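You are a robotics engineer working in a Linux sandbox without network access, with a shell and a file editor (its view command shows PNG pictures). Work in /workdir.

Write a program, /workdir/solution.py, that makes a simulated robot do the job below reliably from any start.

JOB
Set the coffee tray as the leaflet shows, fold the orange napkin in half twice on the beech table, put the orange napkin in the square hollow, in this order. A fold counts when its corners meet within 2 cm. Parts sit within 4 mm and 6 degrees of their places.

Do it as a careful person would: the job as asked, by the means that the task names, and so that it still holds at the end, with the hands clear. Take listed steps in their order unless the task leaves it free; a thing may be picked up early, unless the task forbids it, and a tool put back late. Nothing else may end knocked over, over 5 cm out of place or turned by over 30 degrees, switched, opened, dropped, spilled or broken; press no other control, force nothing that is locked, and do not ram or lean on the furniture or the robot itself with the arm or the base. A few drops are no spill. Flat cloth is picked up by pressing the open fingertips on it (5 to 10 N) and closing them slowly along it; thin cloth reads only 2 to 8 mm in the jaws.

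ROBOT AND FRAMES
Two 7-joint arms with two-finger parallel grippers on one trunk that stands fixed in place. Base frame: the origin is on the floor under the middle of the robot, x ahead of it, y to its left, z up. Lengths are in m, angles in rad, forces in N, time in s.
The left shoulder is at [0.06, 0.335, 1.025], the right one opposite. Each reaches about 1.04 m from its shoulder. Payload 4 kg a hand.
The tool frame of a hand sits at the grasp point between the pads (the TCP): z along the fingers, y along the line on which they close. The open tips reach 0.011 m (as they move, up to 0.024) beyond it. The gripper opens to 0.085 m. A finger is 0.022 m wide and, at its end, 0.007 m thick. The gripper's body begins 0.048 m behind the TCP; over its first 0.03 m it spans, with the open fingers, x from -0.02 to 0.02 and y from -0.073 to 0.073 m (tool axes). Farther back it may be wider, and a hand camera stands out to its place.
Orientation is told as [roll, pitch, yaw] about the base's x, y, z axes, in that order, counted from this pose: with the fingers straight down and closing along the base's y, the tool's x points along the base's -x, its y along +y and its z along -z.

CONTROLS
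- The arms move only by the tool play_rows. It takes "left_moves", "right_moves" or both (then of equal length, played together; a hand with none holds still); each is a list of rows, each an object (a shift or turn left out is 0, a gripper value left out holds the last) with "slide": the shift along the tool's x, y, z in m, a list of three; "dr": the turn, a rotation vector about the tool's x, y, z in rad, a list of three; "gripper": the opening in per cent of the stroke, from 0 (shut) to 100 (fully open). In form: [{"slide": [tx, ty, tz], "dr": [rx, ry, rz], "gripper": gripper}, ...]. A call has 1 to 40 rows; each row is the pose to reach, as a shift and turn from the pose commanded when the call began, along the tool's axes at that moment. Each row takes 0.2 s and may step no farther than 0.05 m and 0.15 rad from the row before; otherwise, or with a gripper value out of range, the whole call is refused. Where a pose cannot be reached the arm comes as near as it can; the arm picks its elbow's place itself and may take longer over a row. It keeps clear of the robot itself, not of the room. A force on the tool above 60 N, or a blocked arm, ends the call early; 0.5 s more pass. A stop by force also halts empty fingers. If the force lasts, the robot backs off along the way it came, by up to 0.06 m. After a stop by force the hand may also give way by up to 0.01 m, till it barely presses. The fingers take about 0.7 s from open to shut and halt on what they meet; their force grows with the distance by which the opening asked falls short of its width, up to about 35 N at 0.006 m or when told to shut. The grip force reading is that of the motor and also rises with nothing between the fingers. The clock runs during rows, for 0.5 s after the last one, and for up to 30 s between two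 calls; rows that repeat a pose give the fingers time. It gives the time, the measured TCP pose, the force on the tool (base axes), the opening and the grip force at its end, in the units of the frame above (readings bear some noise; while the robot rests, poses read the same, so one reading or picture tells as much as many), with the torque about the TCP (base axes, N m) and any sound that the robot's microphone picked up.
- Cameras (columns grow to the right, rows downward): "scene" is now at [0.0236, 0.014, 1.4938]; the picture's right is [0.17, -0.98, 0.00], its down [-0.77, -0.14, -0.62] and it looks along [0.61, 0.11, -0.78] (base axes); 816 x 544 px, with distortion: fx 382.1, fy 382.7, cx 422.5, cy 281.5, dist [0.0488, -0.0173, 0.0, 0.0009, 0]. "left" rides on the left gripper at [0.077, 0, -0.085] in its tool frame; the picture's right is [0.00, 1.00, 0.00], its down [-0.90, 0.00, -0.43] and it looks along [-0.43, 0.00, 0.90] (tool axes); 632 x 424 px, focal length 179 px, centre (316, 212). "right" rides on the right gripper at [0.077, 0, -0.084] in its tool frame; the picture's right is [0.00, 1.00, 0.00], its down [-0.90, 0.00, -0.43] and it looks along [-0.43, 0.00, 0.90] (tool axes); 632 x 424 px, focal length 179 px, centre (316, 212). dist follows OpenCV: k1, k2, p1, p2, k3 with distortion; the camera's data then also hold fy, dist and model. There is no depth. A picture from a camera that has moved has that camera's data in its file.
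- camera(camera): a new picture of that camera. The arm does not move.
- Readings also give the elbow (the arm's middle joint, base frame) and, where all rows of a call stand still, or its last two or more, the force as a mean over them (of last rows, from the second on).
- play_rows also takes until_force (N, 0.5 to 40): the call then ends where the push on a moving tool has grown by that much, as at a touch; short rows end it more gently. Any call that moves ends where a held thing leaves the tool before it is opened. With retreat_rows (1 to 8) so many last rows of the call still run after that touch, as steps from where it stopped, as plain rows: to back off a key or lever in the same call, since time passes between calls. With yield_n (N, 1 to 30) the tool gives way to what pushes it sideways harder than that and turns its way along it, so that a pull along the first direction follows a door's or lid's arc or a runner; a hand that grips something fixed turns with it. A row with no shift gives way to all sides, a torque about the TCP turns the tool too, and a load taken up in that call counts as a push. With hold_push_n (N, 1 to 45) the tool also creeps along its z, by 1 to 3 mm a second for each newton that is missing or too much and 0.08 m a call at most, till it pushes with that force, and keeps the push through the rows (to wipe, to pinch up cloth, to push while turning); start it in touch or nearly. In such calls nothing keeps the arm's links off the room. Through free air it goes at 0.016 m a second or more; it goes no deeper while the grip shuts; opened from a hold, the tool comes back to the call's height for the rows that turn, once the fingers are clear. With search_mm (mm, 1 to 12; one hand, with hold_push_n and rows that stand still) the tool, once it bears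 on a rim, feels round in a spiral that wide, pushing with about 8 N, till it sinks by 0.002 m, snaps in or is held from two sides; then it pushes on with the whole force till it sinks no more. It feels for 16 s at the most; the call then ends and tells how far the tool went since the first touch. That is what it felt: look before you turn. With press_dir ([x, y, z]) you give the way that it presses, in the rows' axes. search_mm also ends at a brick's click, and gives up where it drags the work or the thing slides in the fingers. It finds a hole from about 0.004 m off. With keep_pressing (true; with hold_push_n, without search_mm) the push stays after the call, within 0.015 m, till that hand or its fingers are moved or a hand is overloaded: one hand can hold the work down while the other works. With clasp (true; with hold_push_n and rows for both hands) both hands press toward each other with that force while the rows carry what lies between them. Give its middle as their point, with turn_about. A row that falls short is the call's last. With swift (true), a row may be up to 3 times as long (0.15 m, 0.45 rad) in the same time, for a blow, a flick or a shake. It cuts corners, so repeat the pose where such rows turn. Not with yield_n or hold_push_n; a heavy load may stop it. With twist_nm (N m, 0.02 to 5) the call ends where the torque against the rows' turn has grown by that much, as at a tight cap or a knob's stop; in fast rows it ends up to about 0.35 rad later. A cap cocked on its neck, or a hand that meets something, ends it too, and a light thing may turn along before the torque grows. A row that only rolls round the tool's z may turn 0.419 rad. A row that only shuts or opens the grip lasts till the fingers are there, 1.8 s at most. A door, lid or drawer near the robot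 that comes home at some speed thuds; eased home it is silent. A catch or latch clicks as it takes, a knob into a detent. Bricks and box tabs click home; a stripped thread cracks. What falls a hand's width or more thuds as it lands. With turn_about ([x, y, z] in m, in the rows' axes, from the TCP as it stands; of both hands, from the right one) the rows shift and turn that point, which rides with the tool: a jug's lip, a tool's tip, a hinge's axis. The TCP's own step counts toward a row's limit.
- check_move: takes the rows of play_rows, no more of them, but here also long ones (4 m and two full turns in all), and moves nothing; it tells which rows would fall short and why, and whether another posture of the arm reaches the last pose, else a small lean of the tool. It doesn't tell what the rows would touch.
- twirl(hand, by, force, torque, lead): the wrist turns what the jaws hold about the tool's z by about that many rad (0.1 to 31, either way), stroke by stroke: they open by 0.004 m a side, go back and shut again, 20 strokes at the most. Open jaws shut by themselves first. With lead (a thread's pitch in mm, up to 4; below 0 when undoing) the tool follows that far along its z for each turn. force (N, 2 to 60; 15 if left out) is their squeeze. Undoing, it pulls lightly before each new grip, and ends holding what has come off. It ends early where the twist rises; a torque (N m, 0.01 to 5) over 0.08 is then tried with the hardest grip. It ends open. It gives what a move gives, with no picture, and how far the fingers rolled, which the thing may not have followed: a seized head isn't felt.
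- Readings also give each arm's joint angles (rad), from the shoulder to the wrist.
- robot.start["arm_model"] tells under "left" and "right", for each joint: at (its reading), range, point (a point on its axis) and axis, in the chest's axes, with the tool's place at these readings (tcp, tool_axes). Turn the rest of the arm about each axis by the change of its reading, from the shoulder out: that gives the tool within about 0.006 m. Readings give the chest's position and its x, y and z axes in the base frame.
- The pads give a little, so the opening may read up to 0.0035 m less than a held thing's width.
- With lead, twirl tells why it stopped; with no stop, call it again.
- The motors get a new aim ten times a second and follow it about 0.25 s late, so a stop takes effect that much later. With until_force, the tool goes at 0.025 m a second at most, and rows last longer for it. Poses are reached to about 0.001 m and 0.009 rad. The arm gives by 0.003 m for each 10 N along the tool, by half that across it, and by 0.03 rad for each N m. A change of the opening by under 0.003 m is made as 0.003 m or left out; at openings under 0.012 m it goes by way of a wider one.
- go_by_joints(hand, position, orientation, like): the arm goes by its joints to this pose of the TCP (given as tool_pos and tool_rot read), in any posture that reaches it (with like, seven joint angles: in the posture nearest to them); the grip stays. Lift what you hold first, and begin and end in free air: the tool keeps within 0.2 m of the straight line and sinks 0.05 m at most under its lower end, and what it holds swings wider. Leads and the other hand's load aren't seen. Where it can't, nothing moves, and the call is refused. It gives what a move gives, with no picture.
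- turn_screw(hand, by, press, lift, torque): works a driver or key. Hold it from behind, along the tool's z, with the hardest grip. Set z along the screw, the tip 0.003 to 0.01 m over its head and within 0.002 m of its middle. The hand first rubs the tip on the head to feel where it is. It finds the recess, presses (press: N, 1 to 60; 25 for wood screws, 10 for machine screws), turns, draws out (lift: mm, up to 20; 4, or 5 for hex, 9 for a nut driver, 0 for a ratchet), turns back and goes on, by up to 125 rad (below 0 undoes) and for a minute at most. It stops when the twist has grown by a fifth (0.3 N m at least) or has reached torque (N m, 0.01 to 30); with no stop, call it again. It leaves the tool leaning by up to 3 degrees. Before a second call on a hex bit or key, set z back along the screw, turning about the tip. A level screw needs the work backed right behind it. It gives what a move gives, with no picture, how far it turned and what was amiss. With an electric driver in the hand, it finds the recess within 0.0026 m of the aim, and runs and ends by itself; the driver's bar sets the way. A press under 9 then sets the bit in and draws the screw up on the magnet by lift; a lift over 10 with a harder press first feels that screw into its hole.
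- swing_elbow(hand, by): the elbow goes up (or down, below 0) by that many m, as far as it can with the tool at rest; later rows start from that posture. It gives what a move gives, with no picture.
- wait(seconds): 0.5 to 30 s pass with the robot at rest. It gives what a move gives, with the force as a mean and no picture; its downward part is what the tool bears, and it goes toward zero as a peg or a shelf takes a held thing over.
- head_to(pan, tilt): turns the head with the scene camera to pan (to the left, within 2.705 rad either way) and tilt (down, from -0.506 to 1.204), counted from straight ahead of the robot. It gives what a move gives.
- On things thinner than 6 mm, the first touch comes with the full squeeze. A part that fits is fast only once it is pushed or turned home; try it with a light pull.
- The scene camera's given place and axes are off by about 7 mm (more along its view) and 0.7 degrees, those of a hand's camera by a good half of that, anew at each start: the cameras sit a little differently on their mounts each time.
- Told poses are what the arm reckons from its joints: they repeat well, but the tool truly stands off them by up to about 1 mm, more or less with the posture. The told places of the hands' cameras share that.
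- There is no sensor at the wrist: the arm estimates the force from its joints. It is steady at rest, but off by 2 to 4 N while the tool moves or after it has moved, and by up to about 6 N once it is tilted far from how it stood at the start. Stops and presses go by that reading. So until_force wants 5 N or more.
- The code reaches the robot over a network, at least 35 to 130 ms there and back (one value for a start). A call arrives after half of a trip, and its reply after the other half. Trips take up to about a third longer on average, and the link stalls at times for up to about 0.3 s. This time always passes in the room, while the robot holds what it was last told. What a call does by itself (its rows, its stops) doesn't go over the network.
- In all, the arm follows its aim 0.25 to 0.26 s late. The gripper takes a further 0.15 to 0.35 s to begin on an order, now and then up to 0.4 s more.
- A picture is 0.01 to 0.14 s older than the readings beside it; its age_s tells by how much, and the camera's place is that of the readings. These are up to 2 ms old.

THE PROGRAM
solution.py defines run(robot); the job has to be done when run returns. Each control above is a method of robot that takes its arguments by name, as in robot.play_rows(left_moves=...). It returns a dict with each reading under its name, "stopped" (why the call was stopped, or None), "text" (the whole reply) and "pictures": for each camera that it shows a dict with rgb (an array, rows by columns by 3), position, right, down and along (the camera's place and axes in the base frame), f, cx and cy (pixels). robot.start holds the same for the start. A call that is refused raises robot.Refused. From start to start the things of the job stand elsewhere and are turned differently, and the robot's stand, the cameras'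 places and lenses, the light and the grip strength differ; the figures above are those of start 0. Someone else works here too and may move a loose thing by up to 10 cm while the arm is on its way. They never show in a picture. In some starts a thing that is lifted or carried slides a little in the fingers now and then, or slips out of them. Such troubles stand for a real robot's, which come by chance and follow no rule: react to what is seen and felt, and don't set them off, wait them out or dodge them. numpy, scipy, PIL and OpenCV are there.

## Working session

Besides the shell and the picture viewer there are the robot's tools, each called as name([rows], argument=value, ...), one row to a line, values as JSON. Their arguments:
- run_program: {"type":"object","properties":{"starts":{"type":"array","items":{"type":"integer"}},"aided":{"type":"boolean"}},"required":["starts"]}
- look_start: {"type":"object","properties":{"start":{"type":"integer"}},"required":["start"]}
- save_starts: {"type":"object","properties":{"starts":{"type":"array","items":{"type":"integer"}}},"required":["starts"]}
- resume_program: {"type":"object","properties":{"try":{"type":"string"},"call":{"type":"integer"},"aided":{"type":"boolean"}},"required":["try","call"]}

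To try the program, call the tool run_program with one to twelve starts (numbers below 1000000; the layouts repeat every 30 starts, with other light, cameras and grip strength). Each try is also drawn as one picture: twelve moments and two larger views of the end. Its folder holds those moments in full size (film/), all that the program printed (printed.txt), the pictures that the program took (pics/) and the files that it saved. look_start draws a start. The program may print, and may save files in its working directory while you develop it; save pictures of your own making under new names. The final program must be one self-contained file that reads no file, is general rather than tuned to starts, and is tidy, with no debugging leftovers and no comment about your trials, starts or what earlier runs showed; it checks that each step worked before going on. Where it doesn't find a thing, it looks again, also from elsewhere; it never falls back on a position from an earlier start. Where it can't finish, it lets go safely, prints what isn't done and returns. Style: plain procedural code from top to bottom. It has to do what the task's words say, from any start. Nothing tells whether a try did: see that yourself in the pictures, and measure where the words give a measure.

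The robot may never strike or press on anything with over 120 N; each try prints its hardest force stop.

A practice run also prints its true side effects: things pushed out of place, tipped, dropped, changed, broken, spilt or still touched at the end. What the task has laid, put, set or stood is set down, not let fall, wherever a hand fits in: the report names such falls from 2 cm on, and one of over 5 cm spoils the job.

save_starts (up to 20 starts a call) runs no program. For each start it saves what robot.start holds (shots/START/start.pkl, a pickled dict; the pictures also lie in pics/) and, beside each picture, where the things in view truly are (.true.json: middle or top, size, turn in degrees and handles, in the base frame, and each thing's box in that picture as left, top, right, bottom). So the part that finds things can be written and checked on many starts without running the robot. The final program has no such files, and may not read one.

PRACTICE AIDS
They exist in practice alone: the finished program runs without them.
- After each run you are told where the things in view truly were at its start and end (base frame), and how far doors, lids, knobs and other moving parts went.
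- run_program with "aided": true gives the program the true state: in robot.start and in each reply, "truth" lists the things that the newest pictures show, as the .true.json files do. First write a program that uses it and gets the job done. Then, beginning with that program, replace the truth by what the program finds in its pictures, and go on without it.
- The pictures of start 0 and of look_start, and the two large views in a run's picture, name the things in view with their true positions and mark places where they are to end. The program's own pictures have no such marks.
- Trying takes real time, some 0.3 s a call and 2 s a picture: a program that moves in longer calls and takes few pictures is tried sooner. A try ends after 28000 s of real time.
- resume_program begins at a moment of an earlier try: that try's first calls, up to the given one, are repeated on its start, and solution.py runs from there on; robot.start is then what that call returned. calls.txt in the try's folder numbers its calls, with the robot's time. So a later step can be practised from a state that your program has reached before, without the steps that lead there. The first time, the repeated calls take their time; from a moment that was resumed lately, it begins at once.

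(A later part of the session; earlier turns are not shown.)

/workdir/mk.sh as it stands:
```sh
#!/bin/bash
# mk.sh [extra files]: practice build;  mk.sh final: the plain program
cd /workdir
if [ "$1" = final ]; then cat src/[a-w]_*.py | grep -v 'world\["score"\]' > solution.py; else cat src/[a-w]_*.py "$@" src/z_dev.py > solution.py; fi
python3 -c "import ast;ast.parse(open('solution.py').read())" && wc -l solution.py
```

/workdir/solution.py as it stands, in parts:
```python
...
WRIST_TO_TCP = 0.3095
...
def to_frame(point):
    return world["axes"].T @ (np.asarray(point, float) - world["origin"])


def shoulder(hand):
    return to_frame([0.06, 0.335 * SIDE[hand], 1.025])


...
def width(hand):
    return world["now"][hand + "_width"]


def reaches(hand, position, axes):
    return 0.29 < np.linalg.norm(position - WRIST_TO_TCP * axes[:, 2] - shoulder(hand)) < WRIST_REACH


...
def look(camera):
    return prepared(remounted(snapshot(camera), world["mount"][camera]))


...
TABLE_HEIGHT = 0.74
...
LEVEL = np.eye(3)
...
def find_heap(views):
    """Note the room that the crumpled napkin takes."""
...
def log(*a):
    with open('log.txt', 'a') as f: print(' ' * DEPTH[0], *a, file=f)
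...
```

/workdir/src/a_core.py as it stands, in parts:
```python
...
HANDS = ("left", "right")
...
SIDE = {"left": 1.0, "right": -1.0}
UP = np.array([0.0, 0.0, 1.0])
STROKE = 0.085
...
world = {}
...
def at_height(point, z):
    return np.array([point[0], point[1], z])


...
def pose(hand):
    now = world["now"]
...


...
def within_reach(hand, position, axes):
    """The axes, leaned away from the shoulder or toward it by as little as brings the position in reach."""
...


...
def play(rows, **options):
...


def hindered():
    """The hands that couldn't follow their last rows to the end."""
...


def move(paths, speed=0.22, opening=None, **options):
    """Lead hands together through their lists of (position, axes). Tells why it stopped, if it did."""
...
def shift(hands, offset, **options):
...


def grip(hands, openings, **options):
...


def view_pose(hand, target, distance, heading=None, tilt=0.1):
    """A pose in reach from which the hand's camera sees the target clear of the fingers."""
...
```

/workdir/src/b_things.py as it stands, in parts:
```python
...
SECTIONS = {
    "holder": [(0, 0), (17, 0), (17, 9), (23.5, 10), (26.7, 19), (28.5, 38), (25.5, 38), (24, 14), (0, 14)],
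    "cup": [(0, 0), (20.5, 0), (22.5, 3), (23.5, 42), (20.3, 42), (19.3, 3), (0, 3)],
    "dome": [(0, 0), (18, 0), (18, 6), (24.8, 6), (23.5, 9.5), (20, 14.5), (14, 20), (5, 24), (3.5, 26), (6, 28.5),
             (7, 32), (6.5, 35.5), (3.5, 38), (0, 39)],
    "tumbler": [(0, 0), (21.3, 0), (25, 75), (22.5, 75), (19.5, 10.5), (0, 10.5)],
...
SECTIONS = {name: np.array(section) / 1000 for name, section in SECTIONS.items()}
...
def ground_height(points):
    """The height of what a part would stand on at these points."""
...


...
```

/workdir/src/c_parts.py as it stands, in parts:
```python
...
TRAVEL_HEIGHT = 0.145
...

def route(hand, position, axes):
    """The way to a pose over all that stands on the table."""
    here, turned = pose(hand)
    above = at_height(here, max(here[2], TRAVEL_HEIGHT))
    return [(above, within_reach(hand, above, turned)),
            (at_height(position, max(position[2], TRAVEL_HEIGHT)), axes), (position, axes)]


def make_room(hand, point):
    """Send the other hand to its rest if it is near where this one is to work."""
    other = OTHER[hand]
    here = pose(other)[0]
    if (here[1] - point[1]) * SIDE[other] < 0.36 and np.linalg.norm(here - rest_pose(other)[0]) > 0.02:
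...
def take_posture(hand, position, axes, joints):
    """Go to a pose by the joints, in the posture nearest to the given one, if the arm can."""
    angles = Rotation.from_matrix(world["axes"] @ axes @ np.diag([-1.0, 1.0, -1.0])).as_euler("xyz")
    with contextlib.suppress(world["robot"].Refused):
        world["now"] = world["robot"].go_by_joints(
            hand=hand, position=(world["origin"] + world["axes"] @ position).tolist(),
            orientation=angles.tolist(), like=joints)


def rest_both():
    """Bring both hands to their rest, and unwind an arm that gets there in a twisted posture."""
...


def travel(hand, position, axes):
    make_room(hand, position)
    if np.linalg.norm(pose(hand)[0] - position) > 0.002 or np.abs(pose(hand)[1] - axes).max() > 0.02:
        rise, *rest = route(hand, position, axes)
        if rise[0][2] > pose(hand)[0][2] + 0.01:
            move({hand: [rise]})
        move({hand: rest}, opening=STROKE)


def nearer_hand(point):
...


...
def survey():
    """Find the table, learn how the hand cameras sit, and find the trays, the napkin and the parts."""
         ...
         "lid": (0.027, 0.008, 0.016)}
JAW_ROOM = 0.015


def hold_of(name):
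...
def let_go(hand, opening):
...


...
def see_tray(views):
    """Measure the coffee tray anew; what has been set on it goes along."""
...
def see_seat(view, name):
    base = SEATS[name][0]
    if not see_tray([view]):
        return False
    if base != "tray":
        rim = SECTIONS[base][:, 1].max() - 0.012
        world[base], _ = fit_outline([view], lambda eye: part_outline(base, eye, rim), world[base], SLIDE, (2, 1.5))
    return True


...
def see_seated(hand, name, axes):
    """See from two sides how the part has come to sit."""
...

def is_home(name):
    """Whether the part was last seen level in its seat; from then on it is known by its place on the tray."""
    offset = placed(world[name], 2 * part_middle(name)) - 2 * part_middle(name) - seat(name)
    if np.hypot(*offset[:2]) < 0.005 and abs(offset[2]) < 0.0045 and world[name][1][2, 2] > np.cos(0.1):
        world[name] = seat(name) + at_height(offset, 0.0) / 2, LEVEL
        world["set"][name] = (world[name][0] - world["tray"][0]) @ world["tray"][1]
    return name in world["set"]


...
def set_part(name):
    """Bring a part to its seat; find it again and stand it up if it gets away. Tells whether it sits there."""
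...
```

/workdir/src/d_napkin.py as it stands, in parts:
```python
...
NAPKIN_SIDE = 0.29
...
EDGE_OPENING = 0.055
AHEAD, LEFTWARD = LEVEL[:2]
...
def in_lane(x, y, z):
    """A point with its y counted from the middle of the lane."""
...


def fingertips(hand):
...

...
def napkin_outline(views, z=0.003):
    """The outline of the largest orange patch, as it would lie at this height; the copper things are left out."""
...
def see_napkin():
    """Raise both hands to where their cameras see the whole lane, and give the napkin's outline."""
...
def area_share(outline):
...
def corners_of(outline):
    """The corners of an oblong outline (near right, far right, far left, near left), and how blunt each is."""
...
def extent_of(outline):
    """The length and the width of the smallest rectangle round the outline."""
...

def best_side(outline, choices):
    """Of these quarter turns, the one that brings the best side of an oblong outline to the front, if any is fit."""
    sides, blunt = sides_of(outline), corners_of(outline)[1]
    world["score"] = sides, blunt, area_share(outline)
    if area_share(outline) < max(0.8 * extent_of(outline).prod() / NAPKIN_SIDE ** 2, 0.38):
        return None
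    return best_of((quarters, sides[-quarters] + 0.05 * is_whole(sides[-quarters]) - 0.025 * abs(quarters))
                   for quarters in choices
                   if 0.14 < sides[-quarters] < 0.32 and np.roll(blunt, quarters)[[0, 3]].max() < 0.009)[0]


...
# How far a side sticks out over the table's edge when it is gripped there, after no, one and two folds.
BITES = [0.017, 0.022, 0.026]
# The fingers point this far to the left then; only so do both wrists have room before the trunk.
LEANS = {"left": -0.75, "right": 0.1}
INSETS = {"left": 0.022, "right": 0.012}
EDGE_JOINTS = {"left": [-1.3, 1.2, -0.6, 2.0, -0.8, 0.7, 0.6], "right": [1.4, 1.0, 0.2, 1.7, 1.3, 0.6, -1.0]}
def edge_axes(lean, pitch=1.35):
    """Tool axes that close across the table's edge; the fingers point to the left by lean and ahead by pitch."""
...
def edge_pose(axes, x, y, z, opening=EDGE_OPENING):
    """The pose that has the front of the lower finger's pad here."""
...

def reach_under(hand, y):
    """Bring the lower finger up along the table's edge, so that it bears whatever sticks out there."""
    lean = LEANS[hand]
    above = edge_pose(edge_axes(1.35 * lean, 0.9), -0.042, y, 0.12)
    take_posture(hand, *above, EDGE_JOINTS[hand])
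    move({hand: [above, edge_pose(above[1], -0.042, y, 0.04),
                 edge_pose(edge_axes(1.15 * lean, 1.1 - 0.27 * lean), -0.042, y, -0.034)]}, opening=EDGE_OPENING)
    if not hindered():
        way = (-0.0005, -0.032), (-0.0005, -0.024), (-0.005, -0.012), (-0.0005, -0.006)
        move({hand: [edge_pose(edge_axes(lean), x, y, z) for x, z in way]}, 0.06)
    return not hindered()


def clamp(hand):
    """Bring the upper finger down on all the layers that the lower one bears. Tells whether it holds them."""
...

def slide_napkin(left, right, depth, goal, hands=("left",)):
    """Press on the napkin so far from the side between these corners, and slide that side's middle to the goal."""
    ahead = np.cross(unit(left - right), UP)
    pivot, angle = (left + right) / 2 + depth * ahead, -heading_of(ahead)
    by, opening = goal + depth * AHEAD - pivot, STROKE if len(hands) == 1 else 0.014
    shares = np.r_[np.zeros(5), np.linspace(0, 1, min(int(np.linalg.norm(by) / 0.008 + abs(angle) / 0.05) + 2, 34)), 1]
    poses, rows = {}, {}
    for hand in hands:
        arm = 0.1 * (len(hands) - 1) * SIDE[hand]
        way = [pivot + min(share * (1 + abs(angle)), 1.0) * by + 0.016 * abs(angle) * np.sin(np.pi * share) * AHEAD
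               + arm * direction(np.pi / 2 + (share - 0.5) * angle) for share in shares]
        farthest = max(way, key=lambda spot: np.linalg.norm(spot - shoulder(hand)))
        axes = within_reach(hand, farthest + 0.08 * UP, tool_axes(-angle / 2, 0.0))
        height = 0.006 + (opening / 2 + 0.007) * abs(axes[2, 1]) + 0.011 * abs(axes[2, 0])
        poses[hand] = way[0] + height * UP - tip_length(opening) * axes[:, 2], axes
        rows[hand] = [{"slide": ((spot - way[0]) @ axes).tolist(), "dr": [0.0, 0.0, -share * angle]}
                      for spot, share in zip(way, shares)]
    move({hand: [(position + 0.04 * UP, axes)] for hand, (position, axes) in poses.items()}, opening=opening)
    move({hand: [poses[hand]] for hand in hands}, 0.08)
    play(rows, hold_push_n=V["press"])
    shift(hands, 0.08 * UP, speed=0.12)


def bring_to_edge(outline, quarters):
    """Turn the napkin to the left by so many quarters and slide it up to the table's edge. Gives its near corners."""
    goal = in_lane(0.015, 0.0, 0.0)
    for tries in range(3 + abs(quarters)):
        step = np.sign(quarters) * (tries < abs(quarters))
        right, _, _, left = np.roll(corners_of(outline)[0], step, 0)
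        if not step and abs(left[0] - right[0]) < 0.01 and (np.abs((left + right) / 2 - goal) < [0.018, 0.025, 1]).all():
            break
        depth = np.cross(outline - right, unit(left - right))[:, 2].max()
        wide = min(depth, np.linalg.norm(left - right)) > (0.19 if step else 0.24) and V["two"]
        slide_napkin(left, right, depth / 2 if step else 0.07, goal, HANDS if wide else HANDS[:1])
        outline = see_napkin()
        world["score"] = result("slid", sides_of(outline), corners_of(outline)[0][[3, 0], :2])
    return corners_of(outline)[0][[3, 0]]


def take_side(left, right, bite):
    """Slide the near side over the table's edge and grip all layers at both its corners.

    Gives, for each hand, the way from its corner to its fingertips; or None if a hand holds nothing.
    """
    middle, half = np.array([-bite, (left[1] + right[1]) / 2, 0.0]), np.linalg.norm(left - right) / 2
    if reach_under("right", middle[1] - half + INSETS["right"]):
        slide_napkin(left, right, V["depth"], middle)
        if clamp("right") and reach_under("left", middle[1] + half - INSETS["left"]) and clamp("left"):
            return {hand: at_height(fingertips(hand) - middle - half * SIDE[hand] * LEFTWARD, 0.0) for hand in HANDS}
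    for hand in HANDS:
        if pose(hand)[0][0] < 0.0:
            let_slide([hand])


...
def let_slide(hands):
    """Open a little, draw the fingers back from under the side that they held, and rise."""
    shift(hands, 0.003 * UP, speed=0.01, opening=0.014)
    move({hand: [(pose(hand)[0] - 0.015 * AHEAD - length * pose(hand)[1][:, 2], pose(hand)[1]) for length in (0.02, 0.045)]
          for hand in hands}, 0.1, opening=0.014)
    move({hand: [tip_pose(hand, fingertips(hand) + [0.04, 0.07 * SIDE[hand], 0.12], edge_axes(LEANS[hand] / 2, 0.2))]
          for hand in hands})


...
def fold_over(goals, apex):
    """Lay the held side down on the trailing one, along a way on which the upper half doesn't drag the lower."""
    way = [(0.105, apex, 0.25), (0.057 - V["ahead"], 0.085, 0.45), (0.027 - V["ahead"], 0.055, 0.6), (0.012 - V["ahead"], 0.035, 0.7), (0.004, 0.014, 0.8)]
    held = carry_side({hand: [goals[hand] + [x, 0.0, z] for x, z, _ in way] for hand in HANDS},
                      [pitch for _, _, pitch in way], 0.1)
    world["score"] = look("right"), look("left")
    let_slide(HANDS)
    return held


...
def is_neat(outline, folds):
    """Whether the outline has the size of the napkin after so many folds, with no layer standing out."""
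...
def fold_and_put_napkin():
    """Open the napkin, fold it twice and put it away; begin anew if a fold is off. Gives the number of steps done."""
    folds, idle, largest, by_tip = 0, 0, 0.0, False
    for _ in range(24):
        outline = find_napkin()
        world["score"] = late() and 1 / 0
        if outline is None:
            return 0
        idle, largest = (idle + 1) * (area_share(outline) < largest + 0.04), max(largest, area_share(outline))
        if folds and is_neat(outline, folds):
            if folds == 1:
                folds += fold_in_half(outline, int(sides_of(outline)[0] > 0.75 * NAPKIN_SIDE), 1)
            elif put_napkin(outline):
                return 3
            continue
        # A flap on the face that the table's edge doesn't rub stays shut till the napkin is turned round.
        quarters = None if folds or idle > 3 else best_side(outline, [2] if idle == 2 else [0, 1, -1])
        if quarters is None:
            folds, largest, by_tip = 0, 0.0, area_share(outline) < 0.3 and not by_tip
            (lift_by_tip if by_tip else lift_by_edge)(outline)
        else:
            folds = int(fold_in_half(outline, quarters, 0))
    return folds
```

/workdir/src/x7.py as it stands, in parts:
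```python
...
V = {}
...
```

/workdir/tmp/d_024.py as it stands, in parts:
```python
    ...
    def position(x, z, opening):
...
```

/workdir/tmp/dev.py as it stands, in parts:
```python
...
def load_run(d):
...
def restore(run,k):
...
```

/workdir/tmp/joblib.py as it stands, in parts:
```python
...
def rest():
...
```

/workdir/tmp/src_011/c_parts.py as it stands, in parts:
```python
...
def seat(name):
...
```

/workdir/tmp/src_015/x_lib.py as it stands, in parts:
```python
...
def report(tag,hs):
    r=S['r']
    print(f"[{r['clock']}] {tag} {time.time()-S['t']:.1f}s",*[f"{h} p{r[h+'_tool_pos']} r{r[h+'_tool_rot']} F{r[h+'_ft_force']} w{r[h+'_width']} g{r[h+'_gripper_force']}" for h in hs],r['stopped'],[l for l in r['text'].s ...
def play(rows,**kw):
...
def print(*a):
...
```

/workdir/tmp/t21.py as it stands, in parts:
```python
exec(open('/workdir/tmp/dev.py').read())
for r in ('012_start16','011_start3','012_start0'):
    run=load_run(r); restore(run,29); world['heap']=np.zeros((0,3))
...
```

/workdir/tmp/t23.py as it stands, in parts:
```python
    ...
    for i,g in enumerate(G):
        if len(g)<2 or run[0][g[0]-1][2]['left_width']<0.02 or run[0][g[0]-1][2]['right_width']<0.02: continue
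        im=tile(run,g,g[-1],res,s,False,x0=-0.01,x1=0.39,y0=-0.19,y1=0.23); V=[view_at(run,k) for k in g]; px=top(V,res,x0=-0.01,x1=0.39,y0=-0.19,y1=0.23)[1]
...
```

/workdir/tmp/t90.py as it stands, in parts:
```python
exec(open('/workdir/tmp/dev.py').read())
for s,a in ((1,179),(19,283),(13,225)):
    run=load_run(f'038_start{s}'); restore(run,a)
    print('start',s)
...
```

```bash
cd /workdir; cp src/d_napkin.py tmp/d_038.py; python3 - <<'E'
import re
p='src/d_napkin.py'; s=open(p).read()
def rep(a,b):
    global s
    assert s.count(a)==1,(s.count(a),a)
    s=s.replace(a,b)
rep('BITES = [0.017, 0.022, 0.026]','BITES = [0.019, 0.023, 0.026]')
rep('''def reach_under(hand, y):
    """Bring the lower finger up along the table's edge, so that it bears whatever sticks out there."""
    lean = LEANS[hand]
    above = edge_pose(edge_axes(1.35 * lean, 0.9), -0.042, y, 0.12)
    take_posture(hand, *above, EDGE_JOINTS[hand])
    move({hand: [above, edge_pose(above[1], -0.042, y, 0.04),
                 edge_pose(edge_axes(1.15 * lean, 1.1 - 0.27 * lean), -0.042, y, -0.034)]}, opening=EDGE_OPENING)
    if not hindered():
        way = (-0.0005, -0.032), (-0.0005, -0.024), (-0.005, -0.012), (-0.0005, -0.006)
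        move({hand: [edge_pose(edge_axes(lean), x, y, z) for x, z in way]}, 0.06)
    return not hindered()
''','''def way_down(hand, y):
    """The poses through which a hand comes down before the table's edge."""
    lean = LEANS[hand]
    return [*(edge_pose(edge_axes(1.35 * lean, 0.9), -0.042, y, z) for z in (0.13, 0.04)),
            edge_pose(edge_axes(1.15 * lean, 1.1 - 0.27 * lean), -0.042, y, -0.034)]


def reach_under(hand, y):
    """Bring the lower finger up along the table's edge, so that it bears whatever sticks out there."""
    down = way_down(hand, y)
    take_posture(hand, *down[0], EDGE_JOINTS[hand])
    move({hand: down}, opening=EDGE_OPENING)
    if not hindered():
        way = (-0.0005, -0.032), (-0.0005, -0.024), (-0.005, -0.012), (-0.0005, -0.006)
        move({hand: [edge_pose(edge_axes(LEANS[hand]), x, y, z) for x, z in way]}, 0.06)
    return not hindered()
''')
rep('''def slide_napkin(left, right, depth, goal, hands=("left",)):''','''def slide_napkin(left, right, depth, goal, hands=HANDS[:1]):''')
rep('STROKE if len(hands) == 1 else 0.014','0.078 if len(hands) == 1 else 0.014')
rep('''    play(rows, hold_push_n=V["press"])
    shift(hands, 0.08 * UP, speed=0.12)
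''','''    play(rows, hold_push_n=10)
    shift(hands, 0.08 * UP, speed=0.12)


def pull_onto_table(outline):
    """Slide a flat napkin that hangs over the table's edge back till all of it shows. Gives its outline."""
    for _ in range(3):
        if outline[:, 0].min() > 0.002 or not is_oblong(outline):
            break
        right, _, _, left = corners_of(outline)[0]
        slide_napkin(left, right, 0.65 * outline[:, 0].max(), (left + right) / 2 + 0.05 * AHEAD,
                     HANDS if np.linalg.norm(left - right) > 0.24 else HANDS[:1])
        outline = see_napkin()
    return outline
''')
rep('''    goal = in_lane(0.015, 0.0, 0.0)''','''    goal = in_lane(0.018, 0.0, 0.0)''')
rep('''< [0.018, 0.025, 1]).all():''','''< [0.016, 0.025, 1]).all():''')
rep(''' and V["two"]''','')
rep('''    if reach_under("right", middle[1] - half + INSETS["right"]):
        slide_napkin(left, right, V["depth"], middle)
        if clamp("right") and reach_under("left", middle[1] + half - INSETS["left"]) and clamp("left"):
            return {hand: at_height(fingertips(hand) - middle - half * SIDE[hand] * LEFTWARD, 0.0) for hand in HANDS}
    for hand in HANDS:
        if pose(hand)[0][0] < 0.0:
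            let_slide([hand])
''','''    places = {hand: middle[1] + (half - INSETS[hand]) * SIDE[hand] for hand in HANDS}
    if reach_under("right", places["right"]):
        slide_napkin(left, right, 0.06, middle)
        if clamp("right") and reach_under("left", places["left"]) and clamp("left"):
            return {hand: at_height(fingertips(hand) - middle - half * SIDE[hand] * LEFTWARD, 0.0) for hand in HANDS}
    for hand in HANDS:
        if pose(hand)[0][0] < 0.0:
            grip([hand], [0.02, 0.04, EDGE_OPENING])
            move({hand: way_down(hand, places[hand])[1::-1]}, 0.12)
''')
rep('''    shift(hands, 0.003 * UP, speed=0.01, opening=0.014)''','''    shift(hands, 0.004 * UP, speed=0.01, opening=0.017)''')
rep('''          for hand in hands}, 0.1, opening=0.014)''','''          for hand in hands}, 0.1, opening=0.017)''')
rep('''def best_side(outline, choices):''','''def is_oblong(outline):
    return area_share(outline) > max(0.8 * extent_of(outline).prod() / NAPKIN_SIDE ** 2, 0.15)


def best_side(outline, choices):''')
rep('''    if area_share(outline) < max(0.8 * extent_of(outline).prod() / NAPKIN_SIDE ** 2, 0.38):''','''    if area_share(outline) < 0.38 or not is_oblong(outline):''')
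rep('''            return 0
        idle, largest''','''            return 0
        outline = pull_onto_table(outline)
        idle, largest''')
rep('''        if folds and is_neat(outline, folds):''','''        if folds and is_neat(outline, folds) and not ground_height(outline).any():''')
rep('''    see_tray([view])
    outline = napkin_outline([view], middle[2] + 0.006)
''','''    see_tray([view])
    outline = napkin_outline([view], middle[2] + 0.006)
''')
open(p,'w').write(s)

p='src/c_parts.py'; s=open(p).read()
rep('''def route(hand, position, axes):
    """The way to a pose over all that stands on the table."""
    here, turned = pose(hand)
    above = at_height(here, max(here[2], TRAVEL_HEIGHT))
    return [(above, within_reach(hand, above, turned)),
            (at_height(position, max(position[2], TRAVEL_HEIGHT)), axes), (position, axes)]
''','''def route(hand, position, axes):
    """The way to a pose over all that stands on the table."""
    here, turned = pose(hand)
    above = at_height(here, max(here[2], TRAVEL_HEIGHT))
    return [(above, within_reach(hand, above, turned)),
            (at_height(position, max(position[2], TRAVEL_HEIGHT)), axes), (position, axes)]


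def rise(hand):
    if pose(hand)[0][2] < TRAVEL_HEIGHT - 0.01:
        move({hand: route(hand, *pose(hand))[:1]})
''')
rep('''    angles = Rotation.from_matrix(world["axes"] @ axes @ np.diag([-1.0, 1.0, -1.0])).as_euler("xyz")
''','''    rise(hand)
    angles = Rotation.from_matrix(world["axes"] @ axes @ np.diag([-1.0, 1.0, -1.0])).as_euler("xyz")
''')
rep('''        rise, *rest = route(hand, position, axes)
        if rise[0][2] > pose(hand)[0][2] + 0.01:
            move({hand: [rise]})
        move({hand: rest}, opening=STROKE)
''','''        rise(hand)
        move({hand: route(hand, position, axes)[1:]}, opening=STROKE)
''')
rep('''JAW_ROOM = 0.015
''','''JAW_ROOM = 0.015
COVERED_BY = {"holder": "cup", "cup": "dome", "dish": "lid", "sweet": "lid"}
''')
s+='''

def set_tray():
    """Set the parts in the leaflet's order, then see whether they all still sit there. Tells whether they do."""
    for _ in range(3):
        if not all(name in world["set"] or set_part(name) for name in SECTIONS):
            return False
        for name in reversed(SECTIONS):
            if COVERED_BY.get(name) not in world["set"]:
                del world["set"][name]
                hand = nearer_hand(seat(name))
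                see_seated(hand, name, view_pose(hand, seat(name), 0.22)[1])
                if name in world:
                    is_home(name)
        if len(world["set"]) == len(SECTIONS):
            return True
    return False
'''
open(p,'w').write(s)
E
grep -n 'rise\b' src/*.py | grep -v '^src/x'; grep -h 'see_seated' runs/012_start*/log.txt | grep '<' | grep 'dome\|tumbler\|lid' | cut -c1-110 | head -50
```

```text
src/c_parts.py:23:def rise(hand):
src/c_parts.py:38:    rise(hand)
src/c_parts.py:57:        rise(hand)
src/d_napkin.py:121:    """Let go, brush the pinched ridge over by so much, and rise."""
src/d_napkin.py:451:    """Open a little, draw the fingers back from under the side that they held, and rise."""
src/d_napkin.py:540:    rise = np.array([(0.045, 0.0, 0.06), (0.07, 0.0, 0.1), (0.11, 0.0, 0.16)])
src/d_napkin.py:543:    if not (carry_side({hand: fingertips(hand) + rise for hand in HANDS}, [0.9, 0.7, 0.7], 0.12)
  < see_seated dome None ([0.0009, 0.0017, -0.0], [-0.0338, -0.0809], 0.4490) ([0.3022, -0.2344, 0.058], R(h0.
  < see_seated tumbler None ([0.0005, -0.0002, 0.0009], [-0.0001, -0.0065], 0.7628) ([0.3014, -0.2976, 0.0089]
  < see_seated lid None ([-0.0001, -0.0002, 0.0008], [-0.0018, -0.0184], 0.9286) ([0.3011, -0.3639, 0.0368], R
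  < see_seated dome None ([0.0005, -0.0003, 0.0028], [0.0097, 0.0123], 0.8361) ([0.3016, -0.24, 0.0608], R(h-0
  < see_seated tumbler None ([-0.0002, 0.0015, 0.0012], [-0.0003, -0.0032], 0.8051) ([0.3006, -0.299, 0.0092],
  < see_seated lid None ([-0.0001, 0.0006, 0.0012], [0.0114, -0.0232], 0.9000) ([0.3003, -0.3665, 0.0372], R(h
  < see_seated dome None ([0.0009, -0.0004, 0.001], [0.0205, 0.0309], 0.6212) ([0.3007, -0.2387, 0.059], R(h-0
  < see_seated tumbler None ([0.0006, 0.0003, -0.0011], [-0.0085, 0.0035], 0.7030) ([0.3, -0.2997, 0.0069], R(
  < see_seated lid None ([-0.0001, -0.0019, 0.0003], [-0.003, -0.0317], 0.8500) ([0.2989, -0.3684, 0.0363], R(
  < see_seated dome None ([-0.0006, 0.0004, 0.0003], [0.0462, 0.0225], 0.7727) ([0.3, -0.2326, 0.0583], R(h-0.
  < see_seated tumbler None ([0.0008, 0.001, -0.0011], [-0.0008, -0.0063], 0.8185) ([0.3023, -0.2949, 0.0069],
  < see_seated dome None ([0.0005, -0.0003, 0.0022], [-0.0001, 0.0007], 0.6562) ([0.2973, -0.2377, 0.0602], R(
  < see_seated tumbler None ([0.0003, 0.0011, -0.0001], [-0.0062, -0.0019], 0.7360) ([0.2972, -0.2981, 0.0079]
  < see_seated lid None ([-0.0001, 0.0011, 0.0008], [0.0069, -0.022], 0.8429) ([0.2965, -0.3638, 0.0368], R(h-
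  < see_seated dome None ([0.0007, 0.0006, 0.0015], [0.0181, 0.0146], 0.7377) ([0.2984, -0.234, 0.0595], R(h-0
  < see_seated tumbler None ([0.0006, 0.0009, 0.0002], [-0.0019, -0.002], 0.7508) ([0.2987, -0.296, 0.0082], R
  < see_seated lid None ([-0.0001, 0.001, 0.0005], [0.0019, -0.0225], 0.8714) ([0.298, -0.3622, 0.0365], R(h0.
  < see_seated dome None ([0.0001, 0.0001, 0.0003], [0.0291, 0.0163], 0.7353) ([0.2993, -0.234, 0.0583], R(h0.
  < see_seated tumbler None ([-0.0012, 0.0013, -0.0004], [-0.0048, -0.0015], 0.8377) ([0.2991, -0.2965, 0.0076
  < see_seated lid None ([-0.0005, 0.0006, 0.0005], [-0.0085, -0.0225], 0.8429) ([0.2999, -0.3619, 0.0365], R(
  < see_seated dome None ([-0.0001, -0.0008, 0.0017], [0.0363, 0.033], 0.7059) ([0.2991, -0.2379, 0.0597], R(h
  < see_seated tumbler None ([0.0005, 0.0005, -0.0002], [-0.0023, -0.0053], 0.8262) ([0.3011, -0.2989, 0.0078]
  < see_seated lid None ([0.0001, 0.0002, 0.0005], [0.0019, -0.0097], 0.8500) ([0.3006, -0.3653, 0.0365], R(h0
  < see_seated dome None ([-0.0008, -0.0003, 0.0016], [0.0417, 0.0329], 0.5593) ([0.2977, -0.2363, 0.0596], R(
  < see_seated tumbler None ([0.0005, -0.0002, -0.0005], [-0.0025, -0.006], 0.8252) ([0.3001, -0.2991, 0.0075]
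  < see_seated lid None ([0.0005, 0.0011, 0.0007], [-0.0004, -0.0085], 0.8643) ([0.3004, -0.3645, 0.0367], R(h
```

```bash
cd /workdir; python3 - <<'E'
p='src/d_napkin.py'; s=open(p).read()
def rep(a,b):
    global s
    assert s.count(a)==1,(s.count(a),a)
    s=s.replace(a,b)
rep('''(0.057 - V["ahead"], 0.085, 0.45), (0.027 - V["ahead"], 0.055, 0.6), (0.012 - V["ahead"], 0.035, 0.7)''','''(0.053, 0.085, 0.45), (0.023, 0.055, 0.6), (0.008, 0.035, 0.7)''')
rep('    rise = np.array(','    lift = np.array(')
rep('fingertips(hand) + rise for','fingertips(hand) + lift for')
rep('''    """Open the napkin, fold it twice and put it away; begin anew if a fold is off. Gives the number of steps done."""''','''    """Open the napkin, fold it twice and put it away; begin anew if a fold is off. Counts the folds and the putting."""''')
open(p,'w').write(s)
p='src/c_parts.py'; s=open(p).read()
rep('''def is_home(name):''','''def is_home(name, slack=1):''')
rep('''    if np.hypot(*offset[:2]) < 0.005 and abs(offset[2]) < 0.0045 and world[name][1][2, 2] > np.cos(0.1):''',
'''    if max(np.hypot(*offset[:2]), 1.1 * abs(offset[2])) < 0.005 * slack and world[name][1][2, 2] > np.cos(0.1 * slack):''')
rep('''                    is_home(name)
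''','''                    is_home(name, slack=2)
''')
open(p,'w').write(s)
E
cat > src/w_run.py <<'E'


# ---------------------------------------------------------------- the job

def do_job(done):
    """Take the steps in their order, and note in done which of them hold."""
    if not survey():
        print("The table with the two trays was not found.")
        return
    done["setting the coffee tray"] = set_tray()
    if not done["setting the coffee tray"]:
        return
    rest_both()
    if not all(reaches(hand, *edge_pose(edge_axes(LEANS[hand]), 0.0, 0.14 * SIDE[hand], 0.0)) for hand in HANDS):
        print("The hands cannot both reach the napkin's corners.")
        return
    world["heap"] = np.zeros((0, 3))
    steps = fold_and_put_napkin()
    done["folding the napkin twice"], done["putting the napkin in the square hollow"] = steps >= 2, steps == 3
    find_heap([look("right")])
    done["setting the coffee tray"] = set_tray()


def clear_hands():
    """Set down what the hands still hold, and bring them to their rest."""
    for hand in HANDS:
        if world["now"][hand + "_gripper_force"] > 5:
            shift([hand], (0.02 - fingertips(hand)[2]) * UP, speed=0.025, until_force=8)
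            let_go(hand, width(hand) + JAW_ROOM)
    rest_both()


def run(robot):
    world.clear()
    world.update(robot=robot, now=robot.start, axes=LEVEL, origin=TABLE_HEIGHT * UP, set={}, heap=np.zeros((0, 3)))
    done = {"setting the coffee tray": False, "folding the napkin twice": False,
            "putting the napkin in the square hollow": False}
    try:
        do_job(done)
    except (robot.Refused, ValueError, LookupError) as error:
        print("The work had to stop:", error)
    clear_hands()
    for name in SECTIONS:
        if name not in world["set"]:
            print("Not in its place on the tray: the", name)
    for step in done:
        print("Done:" if done[step] else "Not done:", step)
E
cat > src/x11.py <<'E'


TRACE = 'set_tray lift_by_tip lift_by_edge pinch stretch draw_out best_side reach_under clamp slide_napkin take_side fold_in_half fold_over let_slide put_napkin rest_both'.split()
def true_corners(): return np.array([to_frame(c) for c in TRUTH['orange napkin']['own_corners']]) * 1000
def set_order():
    c = true_corners(); near = np.argsort(c[:, 0]); tr, tl = sorted(near[:2], key=lambda i: c[i, 1]); br, bl = sorted(near[2:], key=lambda i: c[i, 1])
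    world['order'] = [bl, tl, tr, br]; log('RESULT before', c[world['order']].round().astype(int).tolist())
def result(tag, *extra):
    if 'orange napkin' not in TRUTH: return log('RESULT', tag, *[(1000 * e).round().astype(int).tolist() for e in extra])
    c = true_corners()[world.get('order', [0, 1, 2, 3])]
    log('RESULT', tag, c[0].round().astype(int).tolist(), *[(a - b).round().astype(int).tolist() for a, b in ((c[1], c[0]), (c[2], c[3]), (c[3], c[0]))], 'max %d' % max(np.linalg.norm(a - b) for a in c for b in c), 'top %d' % (1000 * TRUTH['orange napkin']['top_z'] - 740), *[(1000 * e).round().astype(int).tolist() for e in extra])
def late(): return time.time() - T0 > 3500
_take_side = take_side
def take_side(left, right, bite):
    if bite == BITES[0] and 'orange napkin' in TRUTH: set_order()
    return _take_side(left, right, bite)
E
./mk.sh src/x11.py; grep -n 'V\[' solution.py; cat tmp/fake2.py; python3 - <<'E'
exec(open('/workdir/tmp/dev.py').read())
for s in (0,8,10,13):
    run=load_run(f'038_start{s}'); restore(run,60)
    print(s,[np.linalg.norm((lambda p:p[0]-WRIST_TO_TCP*p[1][:,2])(edge_pose(edge_axes(LEANS[h]),0.0,0.14*SIDE[h],0.0))-shoulder(h)).round(3) for h in HANDS])
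run=load_run('038_start13')
for k in (220,222,224,226,230,231,233,235): print(k,[(run[0][k][2][h+'_width'],run[0][k][2][h+'_gripper_force']) for h in HANDS])
run=load_run('012_start0')
print([(r[2]['right_width'],r[2]['right_gripper_force']) for r in run[0][40:90] if 'right_width' in r[2]])
E
```

```text
1921 solution.py
exec(open('/workdir/tmp/fake.py').read().split("exec(sys.argv[2])")[0])
V={'two': 1, 'ahead': 0, 'press': 10, 'depth': 0.045}
def result(*a): pass
def late(): return False
Fake.Refused=ValueError
def gbj(s,hand,position,orientation,like):
    now=dict(world['now']); now[hand+'_tool_pos']=position; now[hand+'_tool_rot']=orientation; return now
Fake.go_by_joints=gbj
exec(sys.argv[2])
0 [np.float64(0.318), np.float64(0.363)]
8 [np.float64(0.348), np.float64(0.407)]
10 [np.float64(0.382), np.float64(0.451)]
13 [np.float64(0.299), np.float64(0.329)]
220 [(0.04, 0.1), (0.0551, 0.1)]
222 [(0.0847, 0.1), (0.0551, 0.0)]
224 [(0.0864, 1.6), (0.0551, 0.0)]
226 [(0.0847, 0.1), (0.0032, 20.9)]
230 [(0.0032, 20.1), (0.0032, 20.7)]
231 [(0.0029, 21.2), (0.0032, 20.7)]
233 [(0.0139, 0.0), (0.0145, 0.1)]
235 [(0.0139, 0.2), (0.0139, 0.0)]
[(0.0851, 0.2), (0.0851, 0.0), (0.0851, 0.0), (0.0851, 0.1), (0.0851, 0.1), (0.0851, 0.0), (0.0851, 0.1), (0.0851, 0.0), (0.0851, 0.1), (0.0851, 0.1), (0.0851, 0.0), (0.0851, 0.0), (0.0851, 0.1), (0.0723, 0.1), (0.072, 0.2), (0.0547, 34.0), (0.0547, 34.0), (0.0547, 33.8), (0.0547, 34.0), (0.0547, 33.5), (0.0547, 33.7), (0.0851, 0.0), (0.0851, 0.1), (0.0851, 0.0), (0.0851, 0.1), (0.0851, 0.0), (0.0851, 0.0), (0.0851, 0.0), (0.0851, 0.1), (0.0851, 0.0), (0.0851, 0.1), (0.0851, 0.2), (0.0851, 0.0), (0.0723, 0.2), (0.0723, 0.0), (0.056, 28.1), (0.056, 28.3), (0.056, 28.3), (0.056, 28.2)]
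```

```bash
cd /workdir; python3 - <<'E'
p='src/w_run.py'; s=open(p).read()
a=s[s.index('    if not all(reaches'):s.index('        return\n    world["heap"]')]
s=s.replace(a,'''    if max(shoulder(hand)[0] for hand in HANDS) > -WRIST_TO_TCP:
        print("The hands have no room between the trunk and the table's edge.")
''')
open(p,'w').write(s)
E
./mk.sh src/x11.py; cat tmp/fake.py; python3 tmp/fake2.py 038_start13 "o=at(216); print(sides_of(o)); o2=pull_onto_table(o-[0.03,0,0]); print(take_side(*corners_of(o)[0][[3,0]],0.02)); clear_hands()" | tail -40
```

```text
1921 solution.py
# dry run of the cloth code on a stand-in robot that replays pictures of an earlier try
exec(open('/workdir/tmp/strip.py').read().split("if __name__")[0])
run=load_run(sys.argv[1]); G=groups(run)
V=dict(gap=0.02, sweep=0.055, skew=1, over=0.02, pitch=0.6, push=5)
def log(*a): print(*a)
class Fake:
    def play_rows(s,**kw):
        now=dict(world['now'])
        for h in HANDS:
            if h+'_moves' not in kw: continue
            rows=kw[h+'_moves']; assert 1<=len(rows)<=40; last=(np.zeros(3),np.eye(3))
            for r in rows:
                cur=np.array(r.get('slide',[0,0,0.])),turn(r.get('dr',[0,0,0.])); assert np.linalg.norm(cur[0]-last[0])<=0.05 and Rotation.from_matrix(last[1].T@cur[1]).magnitude()<=0.15; last=cur
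                if 'gripper' in r: assert 0<=r['gripper']<=100; now[h+'_width']=max(0.0025,r['gripper']*STROKE/100)
            A=Rotation.from_euler('xyz',now[h+'_tool_rot']).as_matrix()@np.diag([-1.,1,-1])
            now[h+'_tool_pos']=np.array(now[h+'_tool_pos'])+A@last[0]; now[h+'_tool_rot']=Rotation.from_matrix(A@last[1]@np.diag([-1.,1,-1])).as_euler('xyz')
        now['stopped']=None; world['now']=now
        if VERB: print('   ',*[f"{h[0]} {(fingertips(h)*1e3).round().astype(int)} h{heading_of(pose(h)[1][:,0]):.1f} z{pose(h)[1][:2,2].round(2)} {'' if reaches(h,*pose(h)) else 'FAR'}" for h in HANDS if h+'_moves' in kw])
        return now
def at(k):
    g=min(G,key=lambda g:abs(g[0]-k)); restore(run,max(g[-1],40)); W=[view_at(run,j) for j in g]; world['now']=run[0][g[-1]-1][2]; world['robot']=Fake(); world['heap']=np.zeros((0,3))
    globals()['look']=lambda h:W[0]
    return napkin_outline(W)
VERB=0
exec(sys.argv[2])
[0.1523 0.1473 0.1536 0.1487]
{'left': array([ 0.0122, -0.022 ,  0.    ]), 'right': array([0.0184, 0.012 , 0.    ])}
```

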